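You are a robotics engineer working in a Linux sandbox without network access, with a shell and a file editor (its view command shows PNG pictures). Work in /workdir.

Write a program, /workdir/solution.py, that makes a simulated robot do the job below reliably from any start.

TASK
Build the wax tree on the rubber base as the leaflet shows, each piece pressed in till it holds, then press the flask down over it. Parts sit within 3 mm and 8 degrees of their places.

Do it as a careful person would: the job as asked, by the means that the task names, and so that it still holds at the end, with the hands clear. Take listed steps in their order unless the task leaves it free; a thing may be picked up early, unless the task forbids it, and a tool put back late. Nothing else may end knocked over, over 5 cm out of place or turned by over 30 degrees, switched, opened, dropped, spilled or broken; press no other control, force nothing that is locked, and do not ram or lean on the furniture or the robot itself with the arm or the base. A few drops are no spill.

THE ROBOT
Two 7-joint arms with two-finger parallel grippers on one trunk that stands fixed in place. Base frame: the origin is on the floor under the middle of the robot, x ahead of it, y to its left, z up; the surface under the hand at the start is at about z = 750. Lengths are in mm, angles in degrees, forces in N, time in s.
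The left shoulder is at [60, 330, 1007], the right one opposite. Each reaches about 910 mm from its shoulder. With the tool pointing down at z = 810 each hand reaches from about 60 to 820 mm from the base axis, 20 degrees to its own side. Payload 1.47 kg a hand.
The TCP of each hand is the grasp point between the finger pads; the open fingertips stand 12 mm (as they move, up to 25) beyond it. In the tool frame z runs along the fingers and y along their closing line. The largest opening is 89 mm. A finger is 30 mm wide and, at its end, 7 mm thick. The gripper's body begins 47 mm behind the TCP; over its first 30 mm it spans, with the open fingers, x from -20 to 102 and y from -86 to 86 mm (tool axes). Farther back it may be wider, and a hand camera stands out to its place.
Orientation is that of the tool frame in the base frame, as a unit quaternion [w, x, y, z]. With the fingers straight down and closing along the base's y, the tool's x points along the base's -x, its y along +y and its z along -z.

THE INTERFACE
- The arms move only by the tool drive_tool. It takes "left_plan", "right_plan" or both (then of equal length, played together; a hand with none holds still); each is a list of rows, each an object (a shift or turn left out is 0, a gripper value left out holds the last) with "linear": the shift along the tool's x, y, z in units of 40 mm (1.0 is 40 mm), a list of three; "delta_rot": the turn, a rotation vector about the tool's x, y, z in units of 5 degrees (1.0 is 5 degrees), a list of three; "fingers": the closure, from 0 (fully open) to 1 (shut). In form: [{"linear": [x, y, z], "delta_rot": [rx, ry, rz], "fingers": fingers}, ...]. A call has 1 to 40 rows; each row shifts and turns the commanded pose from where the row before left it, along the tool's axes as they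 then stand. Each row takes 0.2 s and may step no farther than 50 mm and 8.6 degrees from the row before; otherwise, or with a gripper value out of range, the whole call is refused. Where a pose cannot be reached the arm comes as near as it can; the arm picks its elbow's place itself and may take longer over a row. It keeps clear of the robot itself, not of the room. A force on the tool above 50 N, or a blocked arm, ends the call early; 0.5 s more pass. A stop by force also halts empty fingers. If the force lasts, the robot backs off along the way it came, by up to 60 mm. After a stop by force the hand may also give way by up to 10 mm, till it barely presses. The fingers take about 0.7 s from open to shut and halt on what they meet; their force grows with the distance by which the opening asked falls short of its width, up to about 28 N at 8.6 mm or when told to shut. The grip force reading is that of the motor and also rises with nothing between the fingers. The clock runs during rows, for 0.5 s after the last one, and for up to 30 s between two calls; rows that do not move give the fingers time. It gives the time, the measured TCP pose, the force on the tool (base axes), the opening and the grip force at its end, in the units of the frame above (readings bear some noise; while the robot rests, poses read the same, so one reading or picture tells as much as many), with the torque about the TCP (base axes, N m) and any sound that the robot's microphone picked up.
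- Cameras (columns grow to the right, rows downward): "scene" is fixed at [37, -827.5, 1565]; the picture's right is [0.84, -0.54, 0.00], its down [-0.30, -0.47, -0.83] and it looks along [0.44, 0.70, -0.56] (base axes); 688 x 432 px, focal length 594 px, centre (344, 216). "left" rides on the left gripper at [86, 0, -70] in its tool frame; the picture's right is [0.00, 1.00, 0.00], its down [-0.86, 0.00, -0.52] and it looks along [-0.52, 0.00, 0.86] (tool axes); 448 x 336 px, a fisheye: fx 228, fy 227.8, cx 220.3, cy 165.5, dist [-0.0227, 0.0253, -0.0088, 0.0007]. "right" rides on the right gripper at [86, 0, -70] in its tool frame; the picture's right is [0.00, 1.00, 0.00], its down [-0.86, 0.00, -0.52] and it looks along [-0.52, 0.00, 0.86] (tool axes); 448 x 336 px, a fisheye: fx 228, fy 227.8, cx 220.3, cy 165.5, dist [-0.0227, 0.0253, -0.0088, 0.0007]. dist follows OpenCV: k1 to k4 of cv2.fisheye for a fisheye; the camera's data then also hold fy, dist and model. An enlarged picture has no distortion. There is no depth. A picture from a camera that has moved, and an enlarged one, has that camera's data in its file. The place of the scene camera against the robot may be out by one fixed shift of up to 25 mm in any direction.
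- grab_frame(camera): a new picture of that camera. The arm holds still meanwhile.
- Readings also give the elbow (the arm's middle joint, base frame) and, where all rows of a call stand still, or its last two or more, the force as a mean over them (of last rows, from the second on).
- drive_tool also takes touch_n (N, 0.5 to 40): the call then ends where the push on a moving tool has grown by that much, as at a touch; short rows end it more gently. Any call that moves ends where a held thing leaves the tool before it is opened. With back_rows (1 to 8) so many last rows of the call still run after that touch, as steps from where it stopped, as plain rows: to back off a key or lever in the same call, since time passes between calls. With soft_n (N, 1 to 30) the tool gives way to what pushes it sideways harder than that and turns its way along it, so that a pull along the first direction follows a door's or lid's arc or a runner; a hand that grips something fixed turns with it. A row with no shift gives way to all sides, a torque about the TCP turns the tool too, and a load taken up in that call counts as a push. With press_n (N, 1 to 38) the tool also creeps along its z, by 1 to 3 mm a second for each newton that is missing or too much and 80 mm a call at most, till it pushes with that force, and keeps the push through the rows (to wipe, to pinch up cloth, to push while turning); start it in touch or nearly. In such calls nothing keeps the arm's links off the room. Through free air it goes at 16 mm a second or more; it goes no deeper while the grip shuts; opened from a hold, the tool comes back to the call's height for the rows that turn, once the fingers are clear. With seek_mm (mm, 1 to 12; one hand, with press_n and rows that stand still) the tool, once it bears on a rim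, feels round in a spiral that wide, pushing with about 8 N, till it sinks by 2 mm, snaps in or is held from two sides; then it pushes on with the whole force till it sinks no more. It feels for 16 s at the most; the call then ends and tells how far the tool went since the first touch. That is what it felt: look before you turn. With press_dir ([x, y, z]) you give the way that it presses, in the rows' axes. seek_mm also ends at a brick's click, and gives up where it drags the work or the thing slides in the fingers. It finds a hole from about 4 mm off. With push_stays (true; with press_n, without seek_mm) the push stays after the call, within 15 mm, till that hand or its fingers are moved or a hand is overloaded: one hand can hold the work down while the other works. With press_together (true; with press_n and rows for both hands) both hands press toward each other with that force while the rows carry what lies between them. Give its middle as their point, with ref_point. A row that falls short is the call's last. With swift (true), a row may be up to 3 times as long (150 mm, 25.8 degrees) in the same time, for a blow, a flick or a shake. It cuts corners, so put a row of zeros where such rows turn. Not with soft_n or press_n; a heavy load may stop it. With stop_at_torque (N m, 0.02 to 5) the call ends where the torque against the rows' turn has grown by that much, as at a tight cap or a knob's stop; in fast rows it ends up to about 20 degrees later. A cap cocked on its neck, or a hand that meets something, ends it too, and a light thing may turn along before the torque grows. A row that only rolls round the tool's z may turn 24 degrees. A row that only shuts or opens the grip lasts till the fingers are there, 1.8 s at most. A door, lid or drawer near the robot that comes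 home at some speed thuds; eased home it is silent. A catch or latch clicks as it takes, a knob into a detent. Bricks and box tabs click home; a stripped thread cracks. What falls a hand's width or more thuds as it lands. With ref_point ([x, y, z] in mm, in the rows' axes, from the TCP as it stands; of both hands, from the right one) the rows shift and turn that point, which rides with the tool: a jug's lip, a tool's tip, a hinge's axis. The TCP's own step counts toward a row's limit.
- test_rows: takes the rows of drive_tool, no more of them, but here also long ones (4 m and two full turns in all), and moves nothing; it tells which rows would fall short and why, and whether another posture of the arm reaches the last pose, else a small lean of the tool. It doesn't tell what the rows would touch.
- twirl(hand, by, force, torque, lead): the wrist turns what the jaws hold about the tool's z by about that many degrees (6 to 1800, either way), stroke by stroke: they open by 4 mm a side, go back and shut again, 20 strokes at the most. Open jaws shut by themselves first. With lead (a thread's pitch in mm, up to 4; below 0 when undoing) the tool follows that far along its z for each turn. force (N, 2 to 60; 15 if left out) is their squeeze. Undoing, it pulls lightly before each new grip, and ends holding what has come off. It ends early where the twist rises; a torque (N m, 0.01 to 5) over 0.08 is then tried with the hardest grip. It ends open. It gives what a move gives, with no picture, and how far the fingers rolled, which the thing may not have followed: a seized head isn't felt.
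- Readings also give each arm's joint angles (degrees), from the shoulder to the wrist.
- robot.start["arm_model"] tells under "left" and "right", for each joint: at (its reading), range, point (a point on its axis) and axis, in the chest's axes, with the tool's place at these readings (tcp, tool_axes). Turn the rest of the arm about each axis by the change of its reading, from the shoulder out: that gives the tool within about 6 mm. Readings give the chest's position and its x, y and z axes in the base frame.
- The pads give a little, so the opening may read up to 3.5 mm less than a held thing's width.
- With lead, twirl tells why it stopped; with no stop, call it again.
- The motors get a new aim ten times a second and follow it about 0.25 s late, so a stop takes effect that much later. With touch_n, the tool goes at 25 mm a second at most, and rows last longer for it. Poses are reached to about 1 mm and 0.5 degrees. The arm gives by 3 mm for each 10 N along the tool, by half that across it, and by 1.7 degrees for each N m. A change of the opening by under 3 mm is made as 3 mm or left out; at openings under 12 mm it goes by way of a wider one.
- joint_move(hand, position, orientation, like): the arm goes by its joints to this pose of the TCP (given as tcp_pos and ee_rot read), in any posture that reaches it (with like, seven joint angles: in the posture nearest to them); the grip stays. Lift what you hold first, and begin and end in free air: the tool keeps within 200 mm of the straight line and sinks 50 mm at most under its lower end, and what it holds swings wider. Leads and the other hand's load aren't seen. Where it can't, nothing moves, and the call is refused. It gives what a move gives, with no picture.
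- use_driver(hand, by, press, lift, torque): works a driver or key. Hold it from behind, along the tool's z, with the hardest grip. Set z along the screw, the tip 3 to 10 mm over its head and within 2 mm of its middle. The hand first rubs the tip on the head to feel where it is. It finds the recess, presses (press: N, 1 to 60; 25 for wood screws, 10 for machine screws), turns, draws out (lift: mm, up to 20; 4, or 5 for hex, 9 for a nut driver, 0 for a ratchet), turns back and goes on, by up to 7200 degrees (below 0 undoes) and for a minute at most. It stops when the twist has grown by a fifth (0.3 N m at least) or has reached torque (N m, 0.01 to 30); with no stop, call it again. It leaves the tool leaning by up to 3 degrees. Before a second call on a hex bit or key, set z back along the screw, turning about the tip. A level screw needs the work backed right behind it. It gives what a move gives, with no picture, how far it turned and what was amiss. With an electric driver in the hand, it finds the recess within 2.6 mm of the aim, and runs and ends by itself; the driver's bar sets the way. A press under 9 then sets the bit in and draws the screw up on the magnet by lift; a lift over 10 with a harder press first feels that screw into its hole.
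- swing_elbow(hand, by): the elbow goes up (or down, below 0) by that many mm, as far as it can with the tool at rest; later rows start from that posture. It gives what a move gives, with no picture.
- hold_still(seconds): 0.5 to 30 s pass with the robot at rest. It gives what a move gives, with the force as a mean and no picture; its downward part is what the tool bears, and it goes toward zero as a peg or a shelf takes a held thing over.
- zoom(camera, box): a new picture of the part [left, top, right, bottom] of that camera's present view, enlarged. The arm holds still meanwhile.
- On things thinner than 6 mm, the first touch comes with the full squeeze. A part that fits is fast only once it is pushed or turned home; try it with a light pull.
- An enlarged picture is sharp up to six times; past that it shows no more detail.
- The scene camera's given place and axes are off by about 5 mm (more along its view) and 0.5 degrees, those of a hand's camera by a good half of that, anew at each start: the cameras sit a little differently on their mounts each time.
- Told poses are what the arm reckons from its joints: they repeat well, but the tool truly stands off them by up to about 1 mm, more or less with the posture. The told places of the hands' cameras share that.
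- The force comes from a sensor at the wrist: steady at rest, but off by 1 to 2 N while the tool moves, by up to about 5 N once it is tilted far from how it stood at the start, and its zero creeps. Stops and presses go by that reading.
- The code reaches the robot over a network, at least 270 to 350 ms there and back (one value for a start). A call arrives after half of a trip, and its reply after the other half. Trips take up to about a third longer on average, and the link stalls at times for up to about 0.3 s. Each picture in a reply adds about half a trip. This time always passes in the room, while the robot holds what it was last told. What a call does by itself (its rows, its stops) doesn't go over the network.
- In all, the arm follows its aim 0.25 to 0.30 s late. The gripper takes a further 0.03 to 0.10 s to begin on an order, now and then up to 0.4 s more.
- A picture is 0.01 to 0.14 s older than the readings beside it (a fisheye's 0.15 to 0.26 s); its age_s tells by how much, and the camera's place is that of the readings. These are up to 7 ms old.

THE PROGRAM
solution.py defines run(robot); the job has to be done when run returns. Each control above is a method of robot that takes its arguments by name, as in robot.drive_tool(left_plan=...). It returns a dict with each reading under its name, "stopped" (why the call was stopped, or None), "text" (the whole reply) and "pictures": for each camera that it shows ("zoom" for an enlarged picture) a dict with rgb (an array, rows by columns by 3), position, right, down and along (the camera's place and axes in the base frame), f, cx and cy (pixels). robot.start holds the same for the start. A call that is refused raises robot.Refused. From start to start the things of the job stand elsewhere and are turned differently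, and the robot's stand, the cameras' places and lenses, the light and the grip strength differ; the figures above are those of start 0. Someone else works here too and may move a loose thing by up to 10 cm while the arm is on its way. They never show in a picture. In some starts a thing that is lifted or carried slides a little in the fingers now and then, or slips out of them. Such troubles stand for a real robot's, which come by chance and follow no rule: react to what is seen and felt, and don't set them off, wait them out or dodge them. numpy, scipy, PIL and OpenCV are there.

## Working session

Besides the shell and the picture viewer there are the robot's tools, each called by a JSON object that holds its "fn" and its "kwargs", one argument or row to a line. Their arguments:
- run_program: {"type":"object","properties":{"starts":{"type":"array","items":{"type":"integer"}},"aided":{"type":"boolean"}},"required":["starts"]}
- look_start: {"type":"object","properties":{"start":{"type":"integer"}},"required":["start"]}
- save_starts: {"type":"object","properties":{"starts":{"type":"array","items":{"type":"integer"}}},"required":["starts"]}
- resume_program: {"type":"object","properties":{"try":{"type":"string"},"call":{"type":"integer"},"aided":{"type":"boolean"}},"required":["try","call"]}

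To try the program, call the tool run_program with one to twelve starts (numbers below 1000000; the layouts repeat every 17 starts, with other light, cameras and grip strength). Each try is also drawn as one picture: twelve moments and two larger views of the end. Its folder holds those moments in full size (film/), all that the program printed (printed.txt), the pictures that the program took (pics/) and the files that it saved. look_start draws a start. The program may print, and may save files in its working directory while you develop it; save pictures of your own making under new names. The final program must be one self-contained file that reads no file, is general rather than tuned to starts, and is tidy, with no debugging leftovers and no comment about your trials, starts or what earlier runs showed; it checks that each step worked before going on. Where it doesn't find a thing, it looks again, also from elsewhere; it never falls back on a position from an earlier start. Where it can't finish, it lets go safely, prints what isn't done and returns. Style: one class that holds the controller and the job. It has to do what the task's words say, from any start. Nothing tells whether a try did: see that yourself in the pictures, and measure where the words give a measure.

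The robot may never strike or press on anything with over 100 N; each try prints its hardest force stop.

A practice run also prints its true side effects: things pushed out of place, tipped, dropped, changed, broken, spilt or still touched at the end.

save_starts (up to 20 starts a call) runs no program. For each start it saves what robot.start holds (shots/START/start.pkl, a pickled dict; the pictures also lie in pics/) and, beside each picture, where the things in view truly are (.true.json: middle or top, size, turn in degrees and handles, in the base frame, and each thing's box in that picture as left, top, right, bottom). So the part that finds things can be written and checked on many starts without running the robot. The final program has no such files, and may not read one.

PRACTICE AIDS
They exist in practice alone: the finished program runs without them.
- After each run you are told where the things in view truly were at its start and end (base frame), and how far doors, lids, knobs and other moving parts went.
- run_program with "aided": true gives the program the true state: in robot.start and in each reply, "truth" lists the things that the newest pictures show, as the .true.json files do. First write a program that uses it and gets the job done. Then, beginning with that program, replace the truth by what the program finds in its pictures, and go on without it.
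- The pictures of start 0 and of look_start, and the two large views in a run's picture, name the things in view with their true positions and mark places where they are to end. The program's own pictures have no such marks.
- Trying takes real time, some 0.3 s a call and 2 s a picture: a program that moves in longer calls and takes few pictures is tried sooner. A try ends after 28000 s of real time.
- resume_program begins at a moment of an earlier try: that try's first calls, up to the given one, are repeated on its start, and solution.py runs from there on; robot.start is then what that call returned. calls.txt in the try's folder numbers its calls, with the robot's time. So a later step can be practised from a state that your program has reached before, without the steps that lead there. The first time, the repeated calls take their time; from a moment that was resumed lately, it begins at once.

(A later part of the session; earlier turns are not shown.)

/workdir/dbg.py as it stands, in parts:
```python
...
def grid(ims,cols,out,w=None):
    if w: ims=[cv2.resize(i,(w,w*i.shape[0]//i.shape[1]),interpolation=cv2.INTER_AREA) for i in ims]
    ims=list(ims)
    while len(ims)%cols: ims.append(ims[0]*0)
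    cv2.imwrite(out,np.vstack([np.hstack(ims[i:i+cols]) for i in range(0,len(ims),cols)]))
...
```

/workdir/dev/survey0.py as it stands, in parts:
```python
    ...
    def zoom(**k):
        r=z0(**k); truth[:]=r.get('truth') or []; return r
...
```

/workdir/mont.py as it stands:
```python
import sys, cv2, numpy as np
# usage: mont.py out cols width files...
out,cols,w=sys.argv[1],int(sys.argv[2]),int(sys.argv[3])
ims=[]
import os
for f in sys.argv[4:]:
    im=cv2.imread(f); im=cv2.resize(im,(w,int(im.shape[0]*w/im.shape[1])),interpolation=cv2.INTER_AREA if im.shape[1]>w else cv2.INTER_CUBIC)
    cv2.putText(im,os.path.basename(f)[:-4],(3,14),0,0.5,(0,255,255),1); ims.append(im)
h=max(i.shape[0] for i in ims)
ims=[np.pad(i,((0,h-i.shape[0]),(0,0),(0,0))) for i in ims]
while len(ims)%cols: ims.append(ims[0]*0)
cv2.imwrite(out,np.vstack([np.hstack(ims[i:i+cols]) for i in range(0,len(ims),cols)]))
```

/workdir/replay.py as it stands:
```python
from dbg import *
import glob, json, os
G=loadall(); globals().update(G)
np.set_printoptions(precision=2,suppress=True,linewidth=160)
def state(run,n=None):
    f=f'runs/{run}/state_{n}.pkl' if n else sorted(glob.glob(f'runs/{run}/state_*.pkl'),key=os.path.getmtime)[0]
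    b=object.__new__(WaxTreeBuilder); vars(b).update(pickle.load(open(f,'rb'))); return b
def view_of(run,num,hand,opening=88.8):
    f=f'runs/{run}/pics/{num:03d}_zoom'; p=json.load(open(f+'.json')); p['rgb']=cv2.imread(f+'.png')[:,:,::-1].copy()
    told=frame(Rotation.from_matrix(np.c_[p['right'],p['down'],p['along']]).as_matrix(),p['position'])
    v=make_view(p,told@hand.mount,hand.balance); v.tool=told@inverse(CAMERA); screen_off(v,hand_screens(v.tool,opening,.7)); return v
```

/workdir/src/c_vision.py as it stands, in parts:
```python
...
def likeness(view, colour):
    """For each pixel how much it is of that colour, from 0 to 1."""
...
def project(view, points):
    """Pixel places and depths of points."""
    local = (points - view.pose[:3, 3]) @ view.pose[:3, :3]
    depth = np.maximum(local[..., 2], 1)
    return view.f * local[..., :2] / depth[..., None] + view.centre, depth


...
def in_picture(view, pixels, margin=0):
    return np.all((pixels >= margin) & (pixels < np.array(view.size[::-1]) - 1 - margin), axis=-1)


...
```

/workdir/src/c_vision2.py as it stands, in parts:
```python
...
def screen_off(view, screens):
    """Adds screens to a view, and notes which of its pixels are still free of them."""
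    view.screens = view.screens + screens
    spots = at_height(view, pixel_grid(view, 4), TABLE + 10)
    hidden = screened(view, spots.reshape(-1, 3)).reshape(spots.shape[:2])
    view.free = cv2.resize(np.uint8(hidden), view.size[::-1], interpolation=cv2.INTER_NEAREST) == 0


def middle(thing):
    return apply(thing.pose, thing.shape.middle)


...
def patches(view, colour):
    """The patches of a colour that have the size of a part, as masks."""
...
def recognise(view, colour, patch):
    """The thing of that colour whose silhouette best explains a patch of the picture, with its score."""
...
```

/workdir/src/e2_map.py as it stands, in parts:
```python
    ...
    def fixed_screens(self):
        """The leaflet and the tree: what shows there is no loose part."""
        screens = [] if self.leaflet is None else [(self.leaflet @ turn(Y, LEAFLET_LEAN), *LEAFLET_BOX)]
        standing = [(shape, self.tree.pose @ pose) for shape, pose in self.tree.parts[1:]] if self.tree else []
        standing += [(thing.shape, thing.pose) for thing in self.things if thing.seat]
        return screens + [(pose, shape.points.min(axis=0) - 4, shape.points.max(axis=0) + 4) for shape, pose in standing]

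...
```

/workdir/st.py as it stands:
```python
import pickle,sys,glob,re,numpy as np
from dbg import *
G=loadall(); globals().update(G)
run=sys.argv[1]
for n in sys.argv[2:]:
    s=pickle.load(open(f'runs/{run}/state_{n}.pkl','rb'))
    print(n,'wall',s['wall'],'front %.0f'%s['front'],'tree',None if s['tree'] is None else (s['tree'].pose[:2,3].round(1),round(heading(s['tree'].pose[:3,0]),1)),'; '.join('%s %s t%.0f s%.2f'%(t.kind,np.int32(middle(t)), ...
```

```bash
cd /workdir; mkdir -p bak; cp -r src bak/src_022; cat > bad.sh <<'E'
#!/bin/bash
# ./bad.sh RUN [context] -> only the trouble lines
grep -B${2:-0} "!!\|survey\|route None" /workdir/runs/$1/log.txt | grep -v "^--" | cut -c1-${3:-170}
E
chmod +x bad.sh; echo S3; tail -22 runs/022_start3/log.txt | head -14 | cut -c1-200; echo S2; ./bad.sh 022_start2; tail -42 runs/022_start2/log.txt | cut -c1-200 | head -34; echo S1; ./bad.sh 022_start1 1
```

```text
S3
[72 125] survey None missing 0 wall 634 front 685 (71s)
[72 125] === part 0 base
[77 146] locate None  (6s)
[77 146] !! ERROR Traceback (most recent call last):
  File "solution.py", line 1614, in run
    else: b.go_on() if 'RESUME' in globals() else b.build()
                                                  ~~~~~~~^^
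  File "solution.py", line 1529, in build
    self.tree = body([(SHAPES['base'], np.eye(4))], shift([*base.pose[:2, 3], TABLE]), 1)
                                                            ^^^^^^^^^
AttributeError: 'NoneType' object has no attribute 'pose'

[77 146] END
S2
[38 56] survey None missing 0 wall 638 front 781 (41s)
[243 416]  insert !! False l [769.2 236.6 856.9] o6.0 F[-0.1  0.   0.2] (25s)
[278 475]  insert !! False l [769.4 236.8 857.1] o6.0 F[0.  0.1 0. ] (20s)
[311 531]  insert !! False l [769.4 236.8 857.1] o6.0 F[-0.1  0.2 -0.2] (20s)
[321 552] move !! False l [ 330.7  370.  1025.4] o6.0 F[ 0.2  0.1 -0.2] (108s)
[876 1561] survey None missing 0 wall 638 front 781 (65s)
[911 1630] survey None missing 0 wall 638 front 781 (31s)
[946 1697] survey None missing 0 wall 638 front 781 (32s)
[756 1353]   fit sight_up | m0.77 n719 -0.3 -0.1 0.0 -0.1 0.0 0.1 | m0.88 n197 -0.1 0.0 0.1 -0.1 0.3 0.1
[758 1355]   fit sight_up | m0.75 n704 0.1 0.1 0.1 -0.1 0.0 0.1 | m0.89 n197 -0.1 -0.0 0.1 0.1 -0.2 -0.0
[760 1360]   lower False l [735.5 246.3 902.2] o20.0 F[-1.  -0.1 -0.9] tip[ -0.5  -0.4 124.4] (1s)
[760 1360]  insert True l [735.5 246.3 902.2] o20.0 F[-1.  -0.1 -0.9] (15s)
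[763 1363]  fit sight_thing | m0.78 n767 0.1 0.1 0.2 -0.0 0.0 0.5 | m0.98 n182 0.5 0.3 0.1 -0.4 0.6 0.1
[763 1363] move True l [711.  230.4 906.2] o24.8 F[-0.9 -0.4 -0.8] (29s)
[763 1363] === part 14 dome
[763 1363] locate  dome [752.8 258.6 890.5] tilt 0 s0.00 m0.98 (0s)
[763 1363] route  dome home 14 grasps left room 3.8 6.0 ease 25 z[ 0.1 -0.2 -1. ] take[  1  40   0  69  13  61 -59] put[  1  40   0  69  13  61 -59] (0s)
[769 1375]   fit sight_thing | m0.86 n1180 -0.1 -0.3 0.3 -0.1 -0.0 -0.6 | m0.84 n120 -0.2 0.2 0.2 0.1 0.6 0.4
[771 1378]   fit sight_thing | m0.83 n996 0.3 0.0 0.2 -0.0 -0.0 -0.0 | m0.98 n122 -0.0 0.2 0.1 -0.3 1.0 0.5
[773 1382]  pick True l [750.6 262.1 921.8] o12.0 F[-0.5  0.   0.4] (7s)
[774 1383]  twist True l [750.6 262.1 921.8] o12.0 F[-0.5  0.3  0.2] (1s)
[775 1386]   heard: snap 16
[775 1386]  press True l [753.4 262.  920. ] o12.4 F[-1.2  0.5 15.8] tip[  3.1  -2.3 121.2] (2s)
[778 1390]  fit sight_thing | m0.85 n1043 0.1 -0.1 0.2 -0.0 -0.0 0.0 | m0.96 n115 -0.1 0.0 0.0 1.0 0.8 -0.1
[778 1390] move True l [746.  269.1 933.3] o16.0 F[-0.3 -0.1 -0.2] (13s)
[778 1390] === part 15 flask
[784 1401] locate  flask [818.8 -90.7 794.5] tilt 90 s0.60 m0.41 (6s)
[784 1401] route  flask table None grasps left room 6.0 6.0 ease 19 z[-0.   0.3 -1. ] take[ 13  60   7  76 128  55 -63] put[ 44  33   0  80 -10  76 -42] (1s)
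[791 1416]   fit sight_thing | m1.24 n0 1.0 -0.4 -0.4 -1.0 0.7 -0.1
[793 1419]   fit sight_thing | m1.29 n0 0.0 -2.0 -0.1 0.1 -0.1 0.2
[795 1423]  pick True l [764.  -35.1 836.7] o6.4 F[-2.3  0.4  0.1] (9s)
[797 1426]   fit examine | m0.99 n0 0.4 0.6 1.1 0.5 -0.0 -1.8
[797 1426]  lift True l [764.3 -34.9 862.3] o6.4 F[-1.6  0.  -3.4] (2s)
[803 1437]   fit examine | m1.18 n0 -0.3 -0.2 -0.1 -0.9 -1.5 -0.1
[805 1442]    touch row 10
[805 1442]   lower True l [506.4 -43.1 902.3] o6.4 F[ 0.1  0.2 -3.3] tip[-331.6 -145.4   -1.1] (1s)
[807 1446]  set_down True l [505.8 -50.1 931.8] o12.0 F[ 0.1  0.3 -0.5] (10s)
[807 1446] move True l [505.8 -50.1 931.8] o12.0 F[ 0.1  0.3 -0.5] (22s)
[807 1446] === part 15 flask
[811 1451] locate None  (4s)
[876 1561] survey None missing 0 wall 638 front 781 (65s)
[876 1561] === part 15 flask
S1
[38 57] survey None missing 0 wall 586 front 736 (43s)
[86 149]   lower True l [597.1 153.7 802.3] o12.8 F[-1.1 -0.2  0.4] tip[-0.4 -0.4 23.8] (1s)
[87 150]  insert !! False l [597.9 153.7 806.2] o12.8 F[-0.5  0.   0.1] (17s)
[123 210]   lower True l [597.2 154.  802.6] o12.8 F[-0.8 -0.4  0.2] tip[-0.7 -0.1 23.8] (1s)
[124 211]  insert !! False l [597.9 154.3 807.1] o12.8 F[-0.9  0.3 -0.1] (17s)
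[160 271]   lower True l [601.2 150.8 802.4] o12.8 F[-1.1  0.1  0.3] tip[-0.5 -0.4 23.5] (1s)
[161 272]  insert !! False l [601.3 150.8 806.1] o12.8 F[-0.6  0.4 -0.1] (17s)
[170 288]  search_tree True  (7s)
[173 295] move !! False l [ 329.6  369.4 1025. ] o12.8 F[-0.6 -0.2 -0.4] (85s)
[226 378]   lower True l [602.1 150.7 804.3] o12.8 F[-0.5  0.1  0.4] tip[-0.3 -0.2 24. ] (1s)
[227 379]  insert !! False l [602.5 151.5 808. ] o12.8 F[-0.2  0.5 -0.2] (20s)
[241 405]   fit tree_stays | m0.45 n40 0.1 -0.9 0.0 -0.0 -0.0 0.3
[241 405]  insert !! False l [608.2 190.2 995. ] o12.8 F[-1.4  0.2  0. ] (2s)
[252 426]   fit tree_stays | m0.41 n39 -0.1 -0.6 0.0 -0.0 -0.0 0.1
[252 426]  insert !! False l [608.1 190.  994.9] o12.8 F[-1.7  0.5  0.3] (2s)
[258 436]  search_tree True  (5s)
[261 444] move !! False l [ 329.7  369.7 1024.4] o12.8 F[-0.4 -0.2 -0.3] (54s)
[312 524]   lower True l [598.5 154.3 804.4] o12.8 F[-1.1 -0.6  0.3] tip[-0.4  0.2 25. ] (1s)
[313 525]  insert !! False l [598.8 154.6 808. ] o12.8 F[-0.8 -0.1 -0.1] (17s)
[462 780]   lower True l [629.7 197.1 848.2] o6.0 F[-0.8 -0.9  0.9] tip[ 8.8 25.9 54. ] (1s)
[463 782]  insert !! False l [629.7 197.6 851.3] o6.0 F[-0.7 -0.6  0. ] (28s)
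[567 951]   lower True l [600.2 194.2 845.6] o6.0 F[-1.1 -0.7  0.1] tip[-21.9  16.3  50.2] (2s)
[568 953]  insert !! False l [600.4 193.3 850.3] o6.0 F[-0.9 -1.  -0.1] (37s)
[610 1017]   lower True l [600.1 193.6 846.2] o6.0 F[-1.  -1.3 -0.6] tip[-22.2  15.6  50.6] (2s)
[611 1018]  insert !! False l [600.5 193.9 849.7] o6.0 F[-0.9 -1.4 -0.3] (35s)
[651 1080]   lower True l [600.3 194.2 846. ] o6.0 F[-1.1 -1.2  0.3] tip[-22.3  16.3  50.5] (2s)
[652 1082]  insert !! False l [600.3 192.9 849.8] o6.0 F[-0.9 -1.3 -0.3] (33s)
[659 1094]  search_tree True  (11s)
[662 1103] move !! False l [ 330.6  370.3 1024.7] o6.0 F[-0.8 -1.7 -0.2] (160s)
[669 1117] recover None l [498.4 261.3 825.6] o12.8 F[-0.8 -1.8 -0.3] (9s)
[669 1117] !! ERROR Traceback (most recent call last):
```

```bash
cd /workdir; awk -F'[][ ]' '$2>=60 && $2<=87' runs/022_start1/log.txt | cut -c1-150; awk -F'[][ ]' '$2>=535 && $2<=568' runs/022_start1/log.txt | cut -c1-150;  echo; awk -F'[][ ]' '$2>=218 && $2<=243' runs/022_start2/log.txt | cut -c1-150
```

```text
[62 116]   fit tree_stays | m0.89 n35 1.1 1.3 0.0 0.0 -0.0 -0.1
[64 119]   fit sight_up | m1.00 n118 -0.7 -0.2 0.1 0.0 -0.0 -0.1 | m0.89 n54 0.2 -0.0 0.1 -0.1 -0.6 -0.1
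[66 121]   fit sight_up | m1.00 n207 -0.2 -0.1 0.0 0.0 0.0 -0.2 | m0.79 n95 0.0 0.0 -0.1 0.0 -0.2 0.2
[68 123]   fit sight_up | m1.00 n196 0.1 -0.0 0.1 -0.0 0.0 -0.2 | m0.76 n94 0.1 0.0 -0.1 -0.1 0.1 -0.0
[70 128]    touch row 9 
[70 128]   lower True l [596.6 153.1 801.7] o12.8 F[-0.9 -0.1 -0.1] tip[-0.2 -0.2 21.6] (1s)
[72 129]   fit sight_up | m1.00 n210 0.1 0.2 0.1 0.0 0.0 -0.2 | m0.81 n95 -0.1 -0.0 -0.1 -0.1 0.6 -0.0
[74 131]   fit sight_up | m1.00 n197 0.1 -0.1 0.1 0.0 0.0 -0.2 | m0.80 n96 0.0 -0.0 -0.1 -0.0 0.1 0.0
[76 135]    touch row 5 
[76 135]   lower True l [597.7 153.7 803. ] o12.8 F[-1.  -0.5  0.4] tip[-0.2 -0.2 25.1] (1s)
[78 137]   fit sight_up | m1.00 n202 0.0 0.1 0.1 0.0 0.0 -0.2 | m0.79 n95 0.1 0.0 -0.0 -0.0 -0.3 -0.1
[80 141]    touch row 8 
[80 141]   lower True l [597.4 153.4 802.7] o12.8 F[-1.  -0.6  0.6] tip[-0.3 -0.5 23.9] (1s)
[82 143]   fit sight_up | m1.00 n213 -0.0 -0.0 0.1 0.0 0.0 -0.2 | m0.80 n95 0.0 -0.0 -0.1 -0.0 -0.1 0.0
[84 145]   fit sight_up | m1.00 n198 0.1 0.0 0.1 -0.0 0.0 -0.1 | m0.80 n95 0.0 -0.0 -0.0 -0.0 0.0 0.0
[86 149]    touch row 7 
[86 149]   lower True l [597.1 153.7 802.3] o12.8 F[-1.1 -0.2  0.4] tip[-0.4 -0.4 23.8] (1s)
[87 150]  insert !! False l [597.9 153.7 806.2] o12.8 F[-0.5  0.   0.1] (17s)
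[535 909]   fit tree_stays | m0.79 n573 1.2 0.7 0.1 0.1 0.0 0.2
[537 912]   fit sight_up | m0.79 n461 -1.1 -1.1 0.1 0.0 0.0 0.1 | m0.59 n113 0.1 -0.0 0.1 -0.0 -0.1 -0.0
[539 915]   fit sight_up | m0.70 n589 0.0 0.3 0.1 0.0 0.0 0.2 | m0.48 n195 0.4 -0.0 0.3 -0.0 -0.1 -0.0
[541 917]   fit sight_up | m0.73 n566 -0.2 -0.0 -0.0 0.0 0.0 0.1 | m0.47 n199 0.1 -0.0 0.0 -0.0 0.0 -0.0
[543 922]    touch row 9 
[543 922]   lower True l [600.2 193.8 845.9] o6.0 F[-0.8 -0.3  0.2] tip[-21.9  16.6  50.7] (2s)
[545 923]   fit sight_up | m0.72 n577 0.1 0.0 0.1 0.0 0.0 0.0 | m0.48 n196 0.1 -0.0 0.0 -0.0 -0.0 -0.0
[547 925]   fit sight_up | m0.73 n567 -0.1 0.0 -0.1 0.0 0.0 -0.1 | m0.53 n199 0.0 -0.0 -0.1 -0.0 0.0 -0.0
[549 927]   fit sight_up | m0.73 n579 -0.0 0.1 -0.1 0.0 0.0 -0.0 | m0.45 n174 0.1 -0.0 0.0 -0.0 -0.0 -0.0
[551 932]    touch row 6 
[551 932]   lower True l [600.1 193.2 846.4] o6.0 F[-0.9 -0.1  0.1] tip[-21.9  17.   52.6] (1s)
[553 933]   fit sight_up | m0.72 n579 0.2 -0.0 -0.0 0.1 0.0 0.0 | m0.43 n173 -0.0 0.0 -0.0 -0.0 0.0 0.0
[555 935]   fit sight_up | m0.73 n583 0.0 0.0 0.0 0.0 0.0 0.0 | m0.42 n175 0.0 0.0 -0.0 -0.0 0.0 0.0
[557 937]   fit sight_up | m0.74 n574 0.1 0.1 -0.0 0.0 0.0 -0.1 | m0.40 n172 0.0 -0.0 -0.0 -0.0 0.0 0.0
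[559 941]    touch row 6 
[559 941]   lower True l [600.6 192.2 847.5] o6.0 F[-0.8 -0.6  0.7] tip[-21.6  15.4  53.2] (1s)
[561 943]   fit sight_up | m0.70 n599 -0.1 -0.1 -0.0 0.1 -0.0 0.1 | m0.39 n165 0.0 0.0 0.0 -0.0 -0.0 0.0
[563 945]   fit sight_up | m0.74 n579 0.0 -0.2 -0.1 0.0 0.0 -0.0 | m0.42 n169 -0.0 0.0 -0.0 -0.0 -0.0 -0.0
[565 947]   fit sight_up | m0.73 n575 -0.1 0.1 -0.1 0.0 0.0 0.1 | m0.46 n167 0.0 0.0 -0.0 -0.0 -0.0 0.0
[567 951]    touch row 9 
[567 951]   lower True l [600.2 194.2 845.6] o6.0 F[-1.1 -0.7  0.1] tip[-21.9  16.3  50.2] (2s)
[568 953]  insert !! False l [600.4 193.3 850.3] o6.0 F[-0.9 -1.  -0.1] (37s)

[218 380]   fit tree_stays | m0.93 n488 -0.3 -0.2 0.1 -0.0 0.0 -1.5
[220 384]   fit sight_up | m0.80 n353 0.4 0.3 0.0 0.0 -0.0 -0.4 | m0.77 n118 0.1 -0.0 0.1 0.0 0.2 -0.0
[222 386]   fit sight_up | m0.85 n450 0.0 0.2 -0.0 -0.0 0.0 -0.2 | m0.57 n179 -0.0 -0.0 -0.1 0.0 -0.1 -0.0
[224 388]   fit sight_up | m0.80 n441 0.2 -0.2 0.1 0.0 0.0 0.3 | m0.61 n184 0.0 -0.0 -0.0 0.0 0.0 -0.0
[226 393]    touch row 9 
[226 393]   lower True l [769.2 236.8 853.6] o6.0 F[-0.4 -0.1  1.3] tip[  8.3 -25.8  51.7] (1s)
[228 394]   fit sight_up | m0.80 n441 -0.2 0.0 0.0 0.0 0.0 -0.1 | m0.72 n183 0.1 -0.0 0.0 -0.0 0.1 0.0
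[230 399]    touch row 8 
[230 399]   lower True l [769.5 236.5 853.7] o6.0 F[-0.1 -0.1  1.2] tip[  8.7 -26.1  52.1] (1s)
[232 400]   fit sight_up | m0.78 n449 0.2 0.1 -0.0 0.0 0.1 -0.0 | m0.67 n181 0.0 -0.0 -0.1 0.0 0.0 -0.0
[234 402]   fit sight_up | m0.84 n421 -0.2 -0.0 -0.0 0.0 0.0 -0.1 | m0.70 n183 0.0 -0.0 -0.0 -0.0 0.1 -0.0
[236 404]   fit sight_up | m0.81 n439 0.0 -0.0 -0.0 0.0 0.0 0.0 | m0.69 n207 0.0 -0.0 -0.1 -0.0 0.0 -0.0
[238 409]    touch row 9 
[238 409]   lower True l [768.8 236.9 853.9] o6.0 F[-0.3  0.2  1.5] tip[  8.2 -25.5  52.4] (1s)
[240 410]   fit sight_up | m0.79 n443 -0.1 0.1 -0.1 0.0 0.0 0.1 | m0.69 n204 -0.0 -0.0 -0.1 -0.0 -0.0 -0.0
[242 415]    touch row 10
[242 415]   lower True l [769.2 236.6 853.8] o6.0 F[-0.5  0.4  1.1] tip[  8.4 -25.8  52.1] (1s)
[243 416]  insert !! False l [769.2 236.6 856.9] o6.0 F[-0.1  0.   0.2] (25s)
```

```bash
cd /workdir; python3 mont.py v/m.jpg 3 600 runs/022_start1/o0068.jpg runs/022_start1/o0541.jpg runs/022_start1/o0565.jpg runs/022_start2/o0224.jpg runs/022_start2/o0240.jpg runs/022_start1/o0531.jpg
```

```text
[ WARN:0@0.047] global loadsave.cpp:275 findDecoder imread_('runs/022_start1/o0531.jpg'): can't open/read file: check file path/integrity
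Traceback (most recent call last):
  File "/workdir/mont.py", line 7, in <module>
    im=cv2.imread(f); im=cv2.resize(im,(w,int(im.shape[0]*w/im.shape[1])),interpolation=cv2.INTER_AREA if im.shape[1]>w else cv2.INTER_CUBIC)
                                              ^^^^^^^^
AttributeError: 'NoneType' object has no attribute 'shape'
```

View /workdir/v/m.jpg

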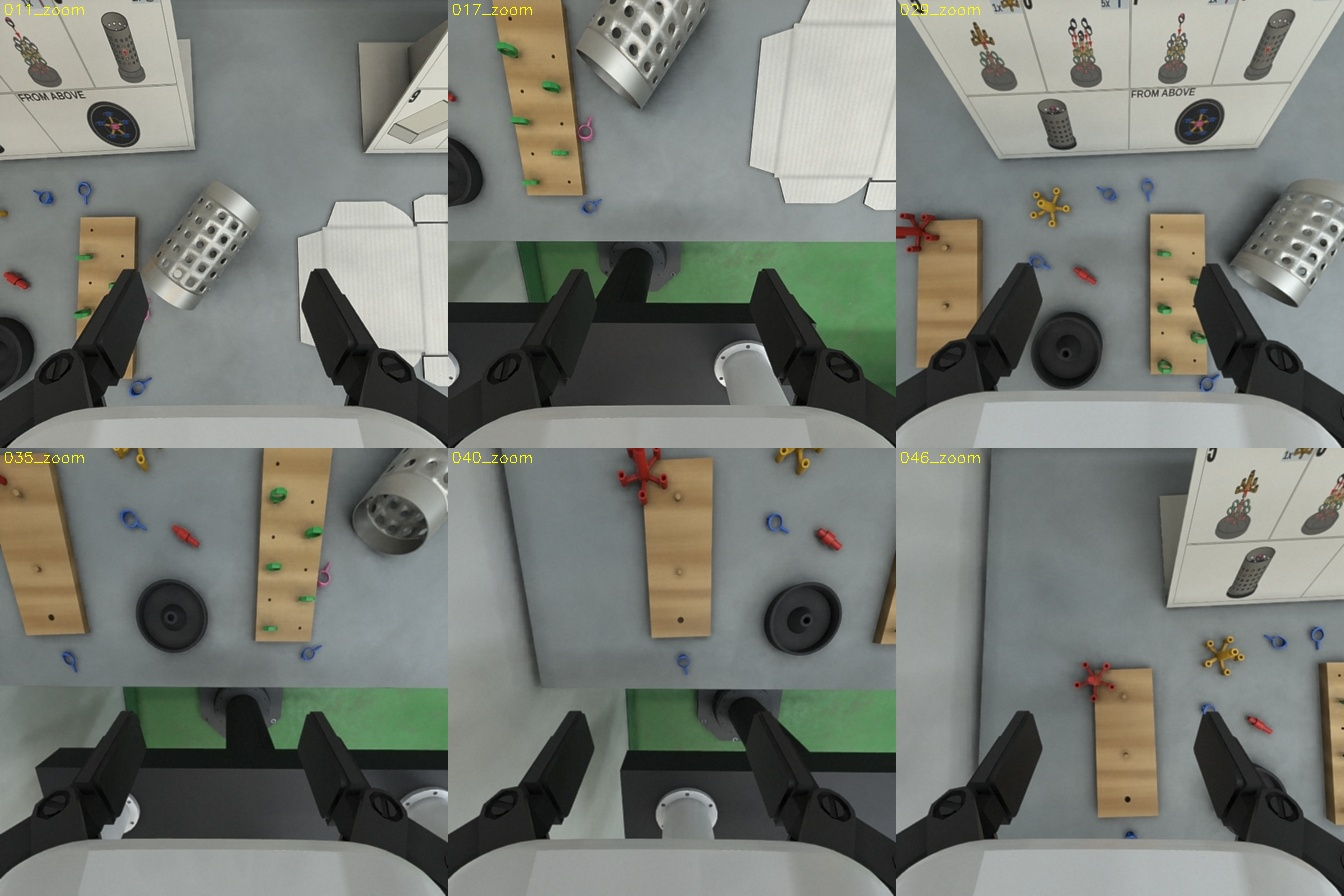

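```bash
cd /workdir; sed -i 's/^for f in sys.argv\[4:\]:/for f in [f for f in sys.argv[4:] if os.path.exists(f)]:/' mont.py; python3 mont.py v/m.jpg 3 600 runs/022_start1/o0068.jpg runs/022_start1/o0541.jpg runs/022_start1/o0565.jpg runs/022_start2/o0224.jpg runs/022_start2/o0240.jpg runs/022_start1/o0532.jpg
```

```text
(no output)
```

View /workdir/v/m.jpg

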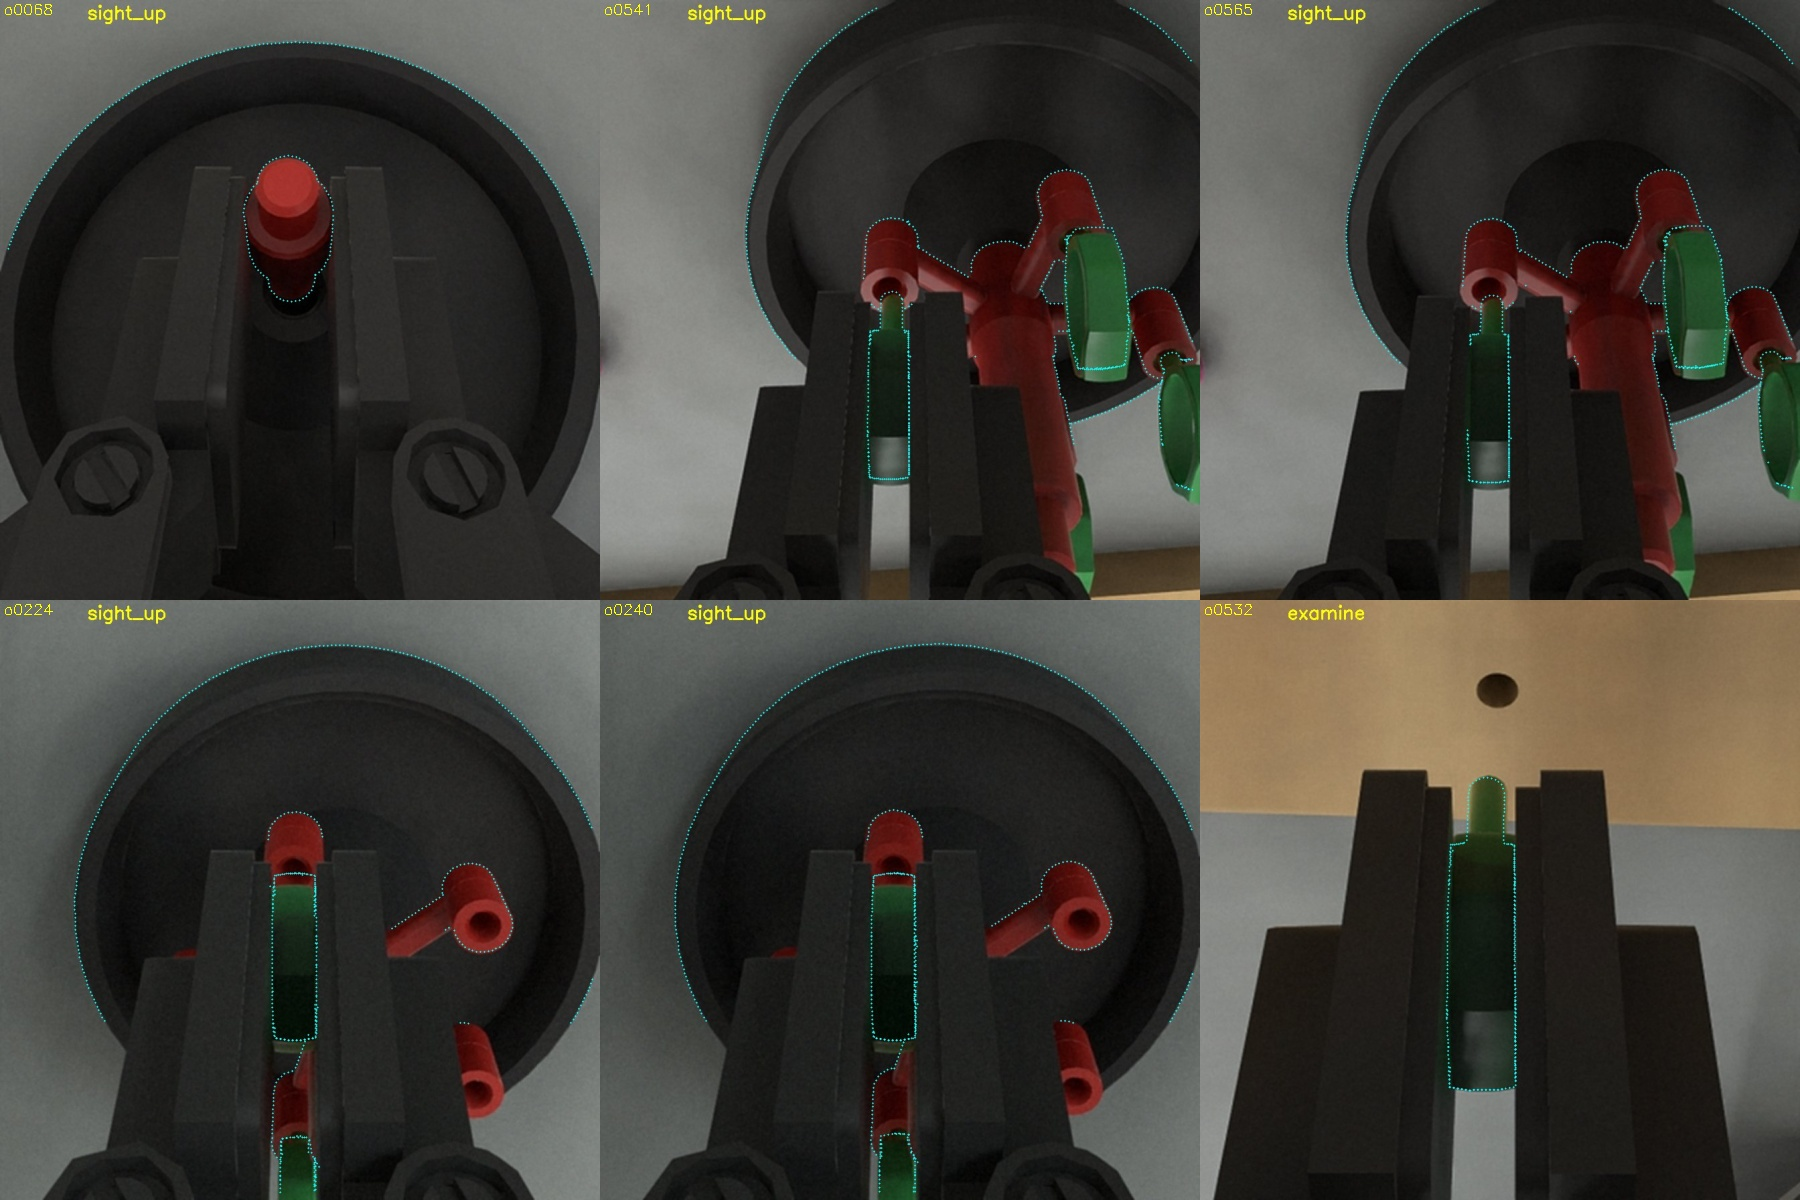

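```bash
cd /workdir; cat > pic.py <<'E'
import sys,glob
def pic(run,call):
    """file number of the zoom taken at that call"""
    calls=[l.split() for l in open(f'/workdir/runs/{run}/calls.txt')]
    zs=[int(c[0]) for c in calls if c[-1]=='zoom']; fs=sorted(glob.glob(f'/workdir/runs/{run}/pics/*_zoom.png'),key=lambda f:int(f.split('/')[-1].split('_')[0]))
    k=max(i for i,z in enumerate(zs) if z<=call); return fs[k]
if __name__=='__main__': print(*[pic(sys.argv[1],int(c)) for c in sys.argv[2:]])
E
python3 pic.py 022_start3 76 77; python3 pic.py 022_start2 811;  python3 mont.py v/m.jpg 3 450 $(python3 pic.py 022_start3 76 77) $(python3 pic.py 022_start2 811) runs/022_start2/o0791.jpg runs/022_start2/o0797.jpg runs/022_start2/o0803.jpg; python3 st.py 022_start3 72
```

```text
/workdir/runs/022_start3/pics/094_zoom.png /workdir/runs/022_start3/pics/095_zoom.png
/workdir/runs/022_start2/pics/872_zoom.png
72 wall 634.0 front 685 tree None signet [670   0 753] t84 s0.81; stem [627 262 756] t90 s0.81; band [555  25 771] t1 s0.81; band [595  73 771] t1 s0.79; band [475  26 771] t0 s0.79; dome [695 317 754] t82 s0.78; band [515  73 771] t0 s0.76; yellow tier [473 277 771] t1 s0.75; signet [380 -61 753] t85 s0.75; signet [ 698 -195  753] t85 s0.74; signet [516 -25 753] t85 s0.72; band [434  74 771] t0 s0.71; red tier [454 455 777] t1 s0.70; flask [632 -86 794] t90 s0.65; signet [383 187 753] t85 s0.61; base [297 -31 761] t0 s0.46
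```

View /workdir/v/m.jpg

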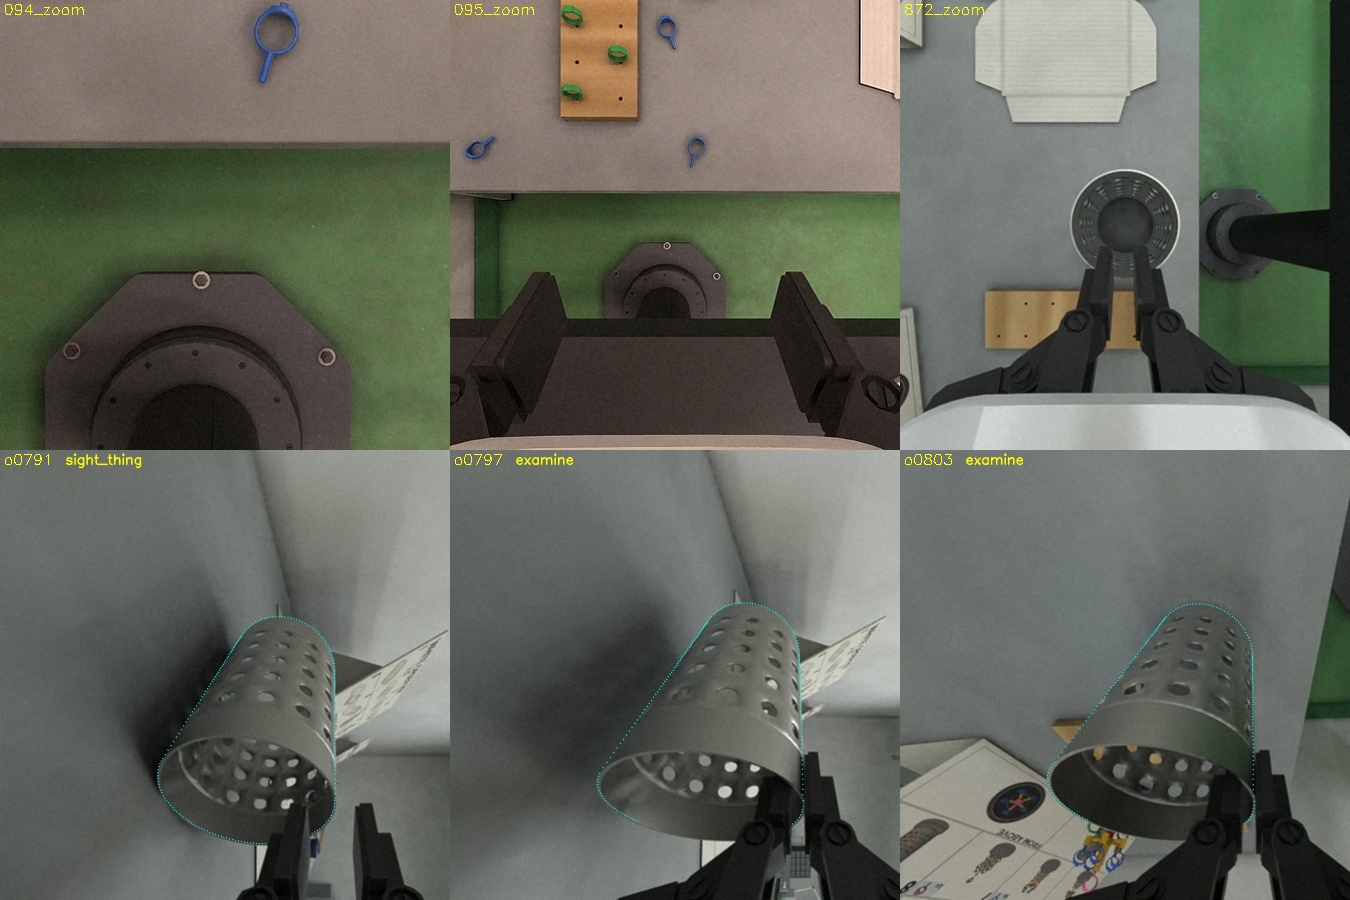

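```bash
cd /workdir; cat > t.py <<'E'
from replay import *
from pic import pic
run='022_start3'; b=state(run); L=b.hands[0]; print(L.balance)
fs=sorted(glob.glob(f'runs/{run}/pics/*zoom.png'))[6:10]; ims=[]
for f in fs:
    v=view_of(run,int(os.path.basename(f)[:3]),L); screen_off(v,b.fixed_screens())
    px=np.int32(project(v,np.array([655,166,760.]))[0]); 
    if in_picture(v,px): print(v.hue[px[1]+10,px[0]+10],v.light[px[1]+10,px[0]+10],np.percentile(v.light,[50,85]))
    ims.append(np.hstack([v.rgb[:,:,::-1],cv2.cvtColor(np.uint8(255*likeness(v,'black')*v.free),cv2.COLOR_GRAY2BGR)]))
    for p in patches(v,'black'):
        t=recognise(v,'black',p); print(f[-12:],p.sum(),middle(t),t.score,t.match)
grid(ims,2,'v/m.jpg',700)
E
python3 t.py
```

```text
[0.89 1.02 1.11]
[0.34 0.33] 44.743958 [136.   183.79]
[0.33 0.34] 50.31014 [138.44 173.15]
[0.34 0.33] 44.12186 [136.7  157.87]
[0.34 0.33] 50.100903 [135.31 183.71]
047_zoom.png 2709 [778.22 625.26 762.  ] 0.0 0.0
047_zoom.png 1462 [523.42 414.45 762.  ] 0.0 0.0
```

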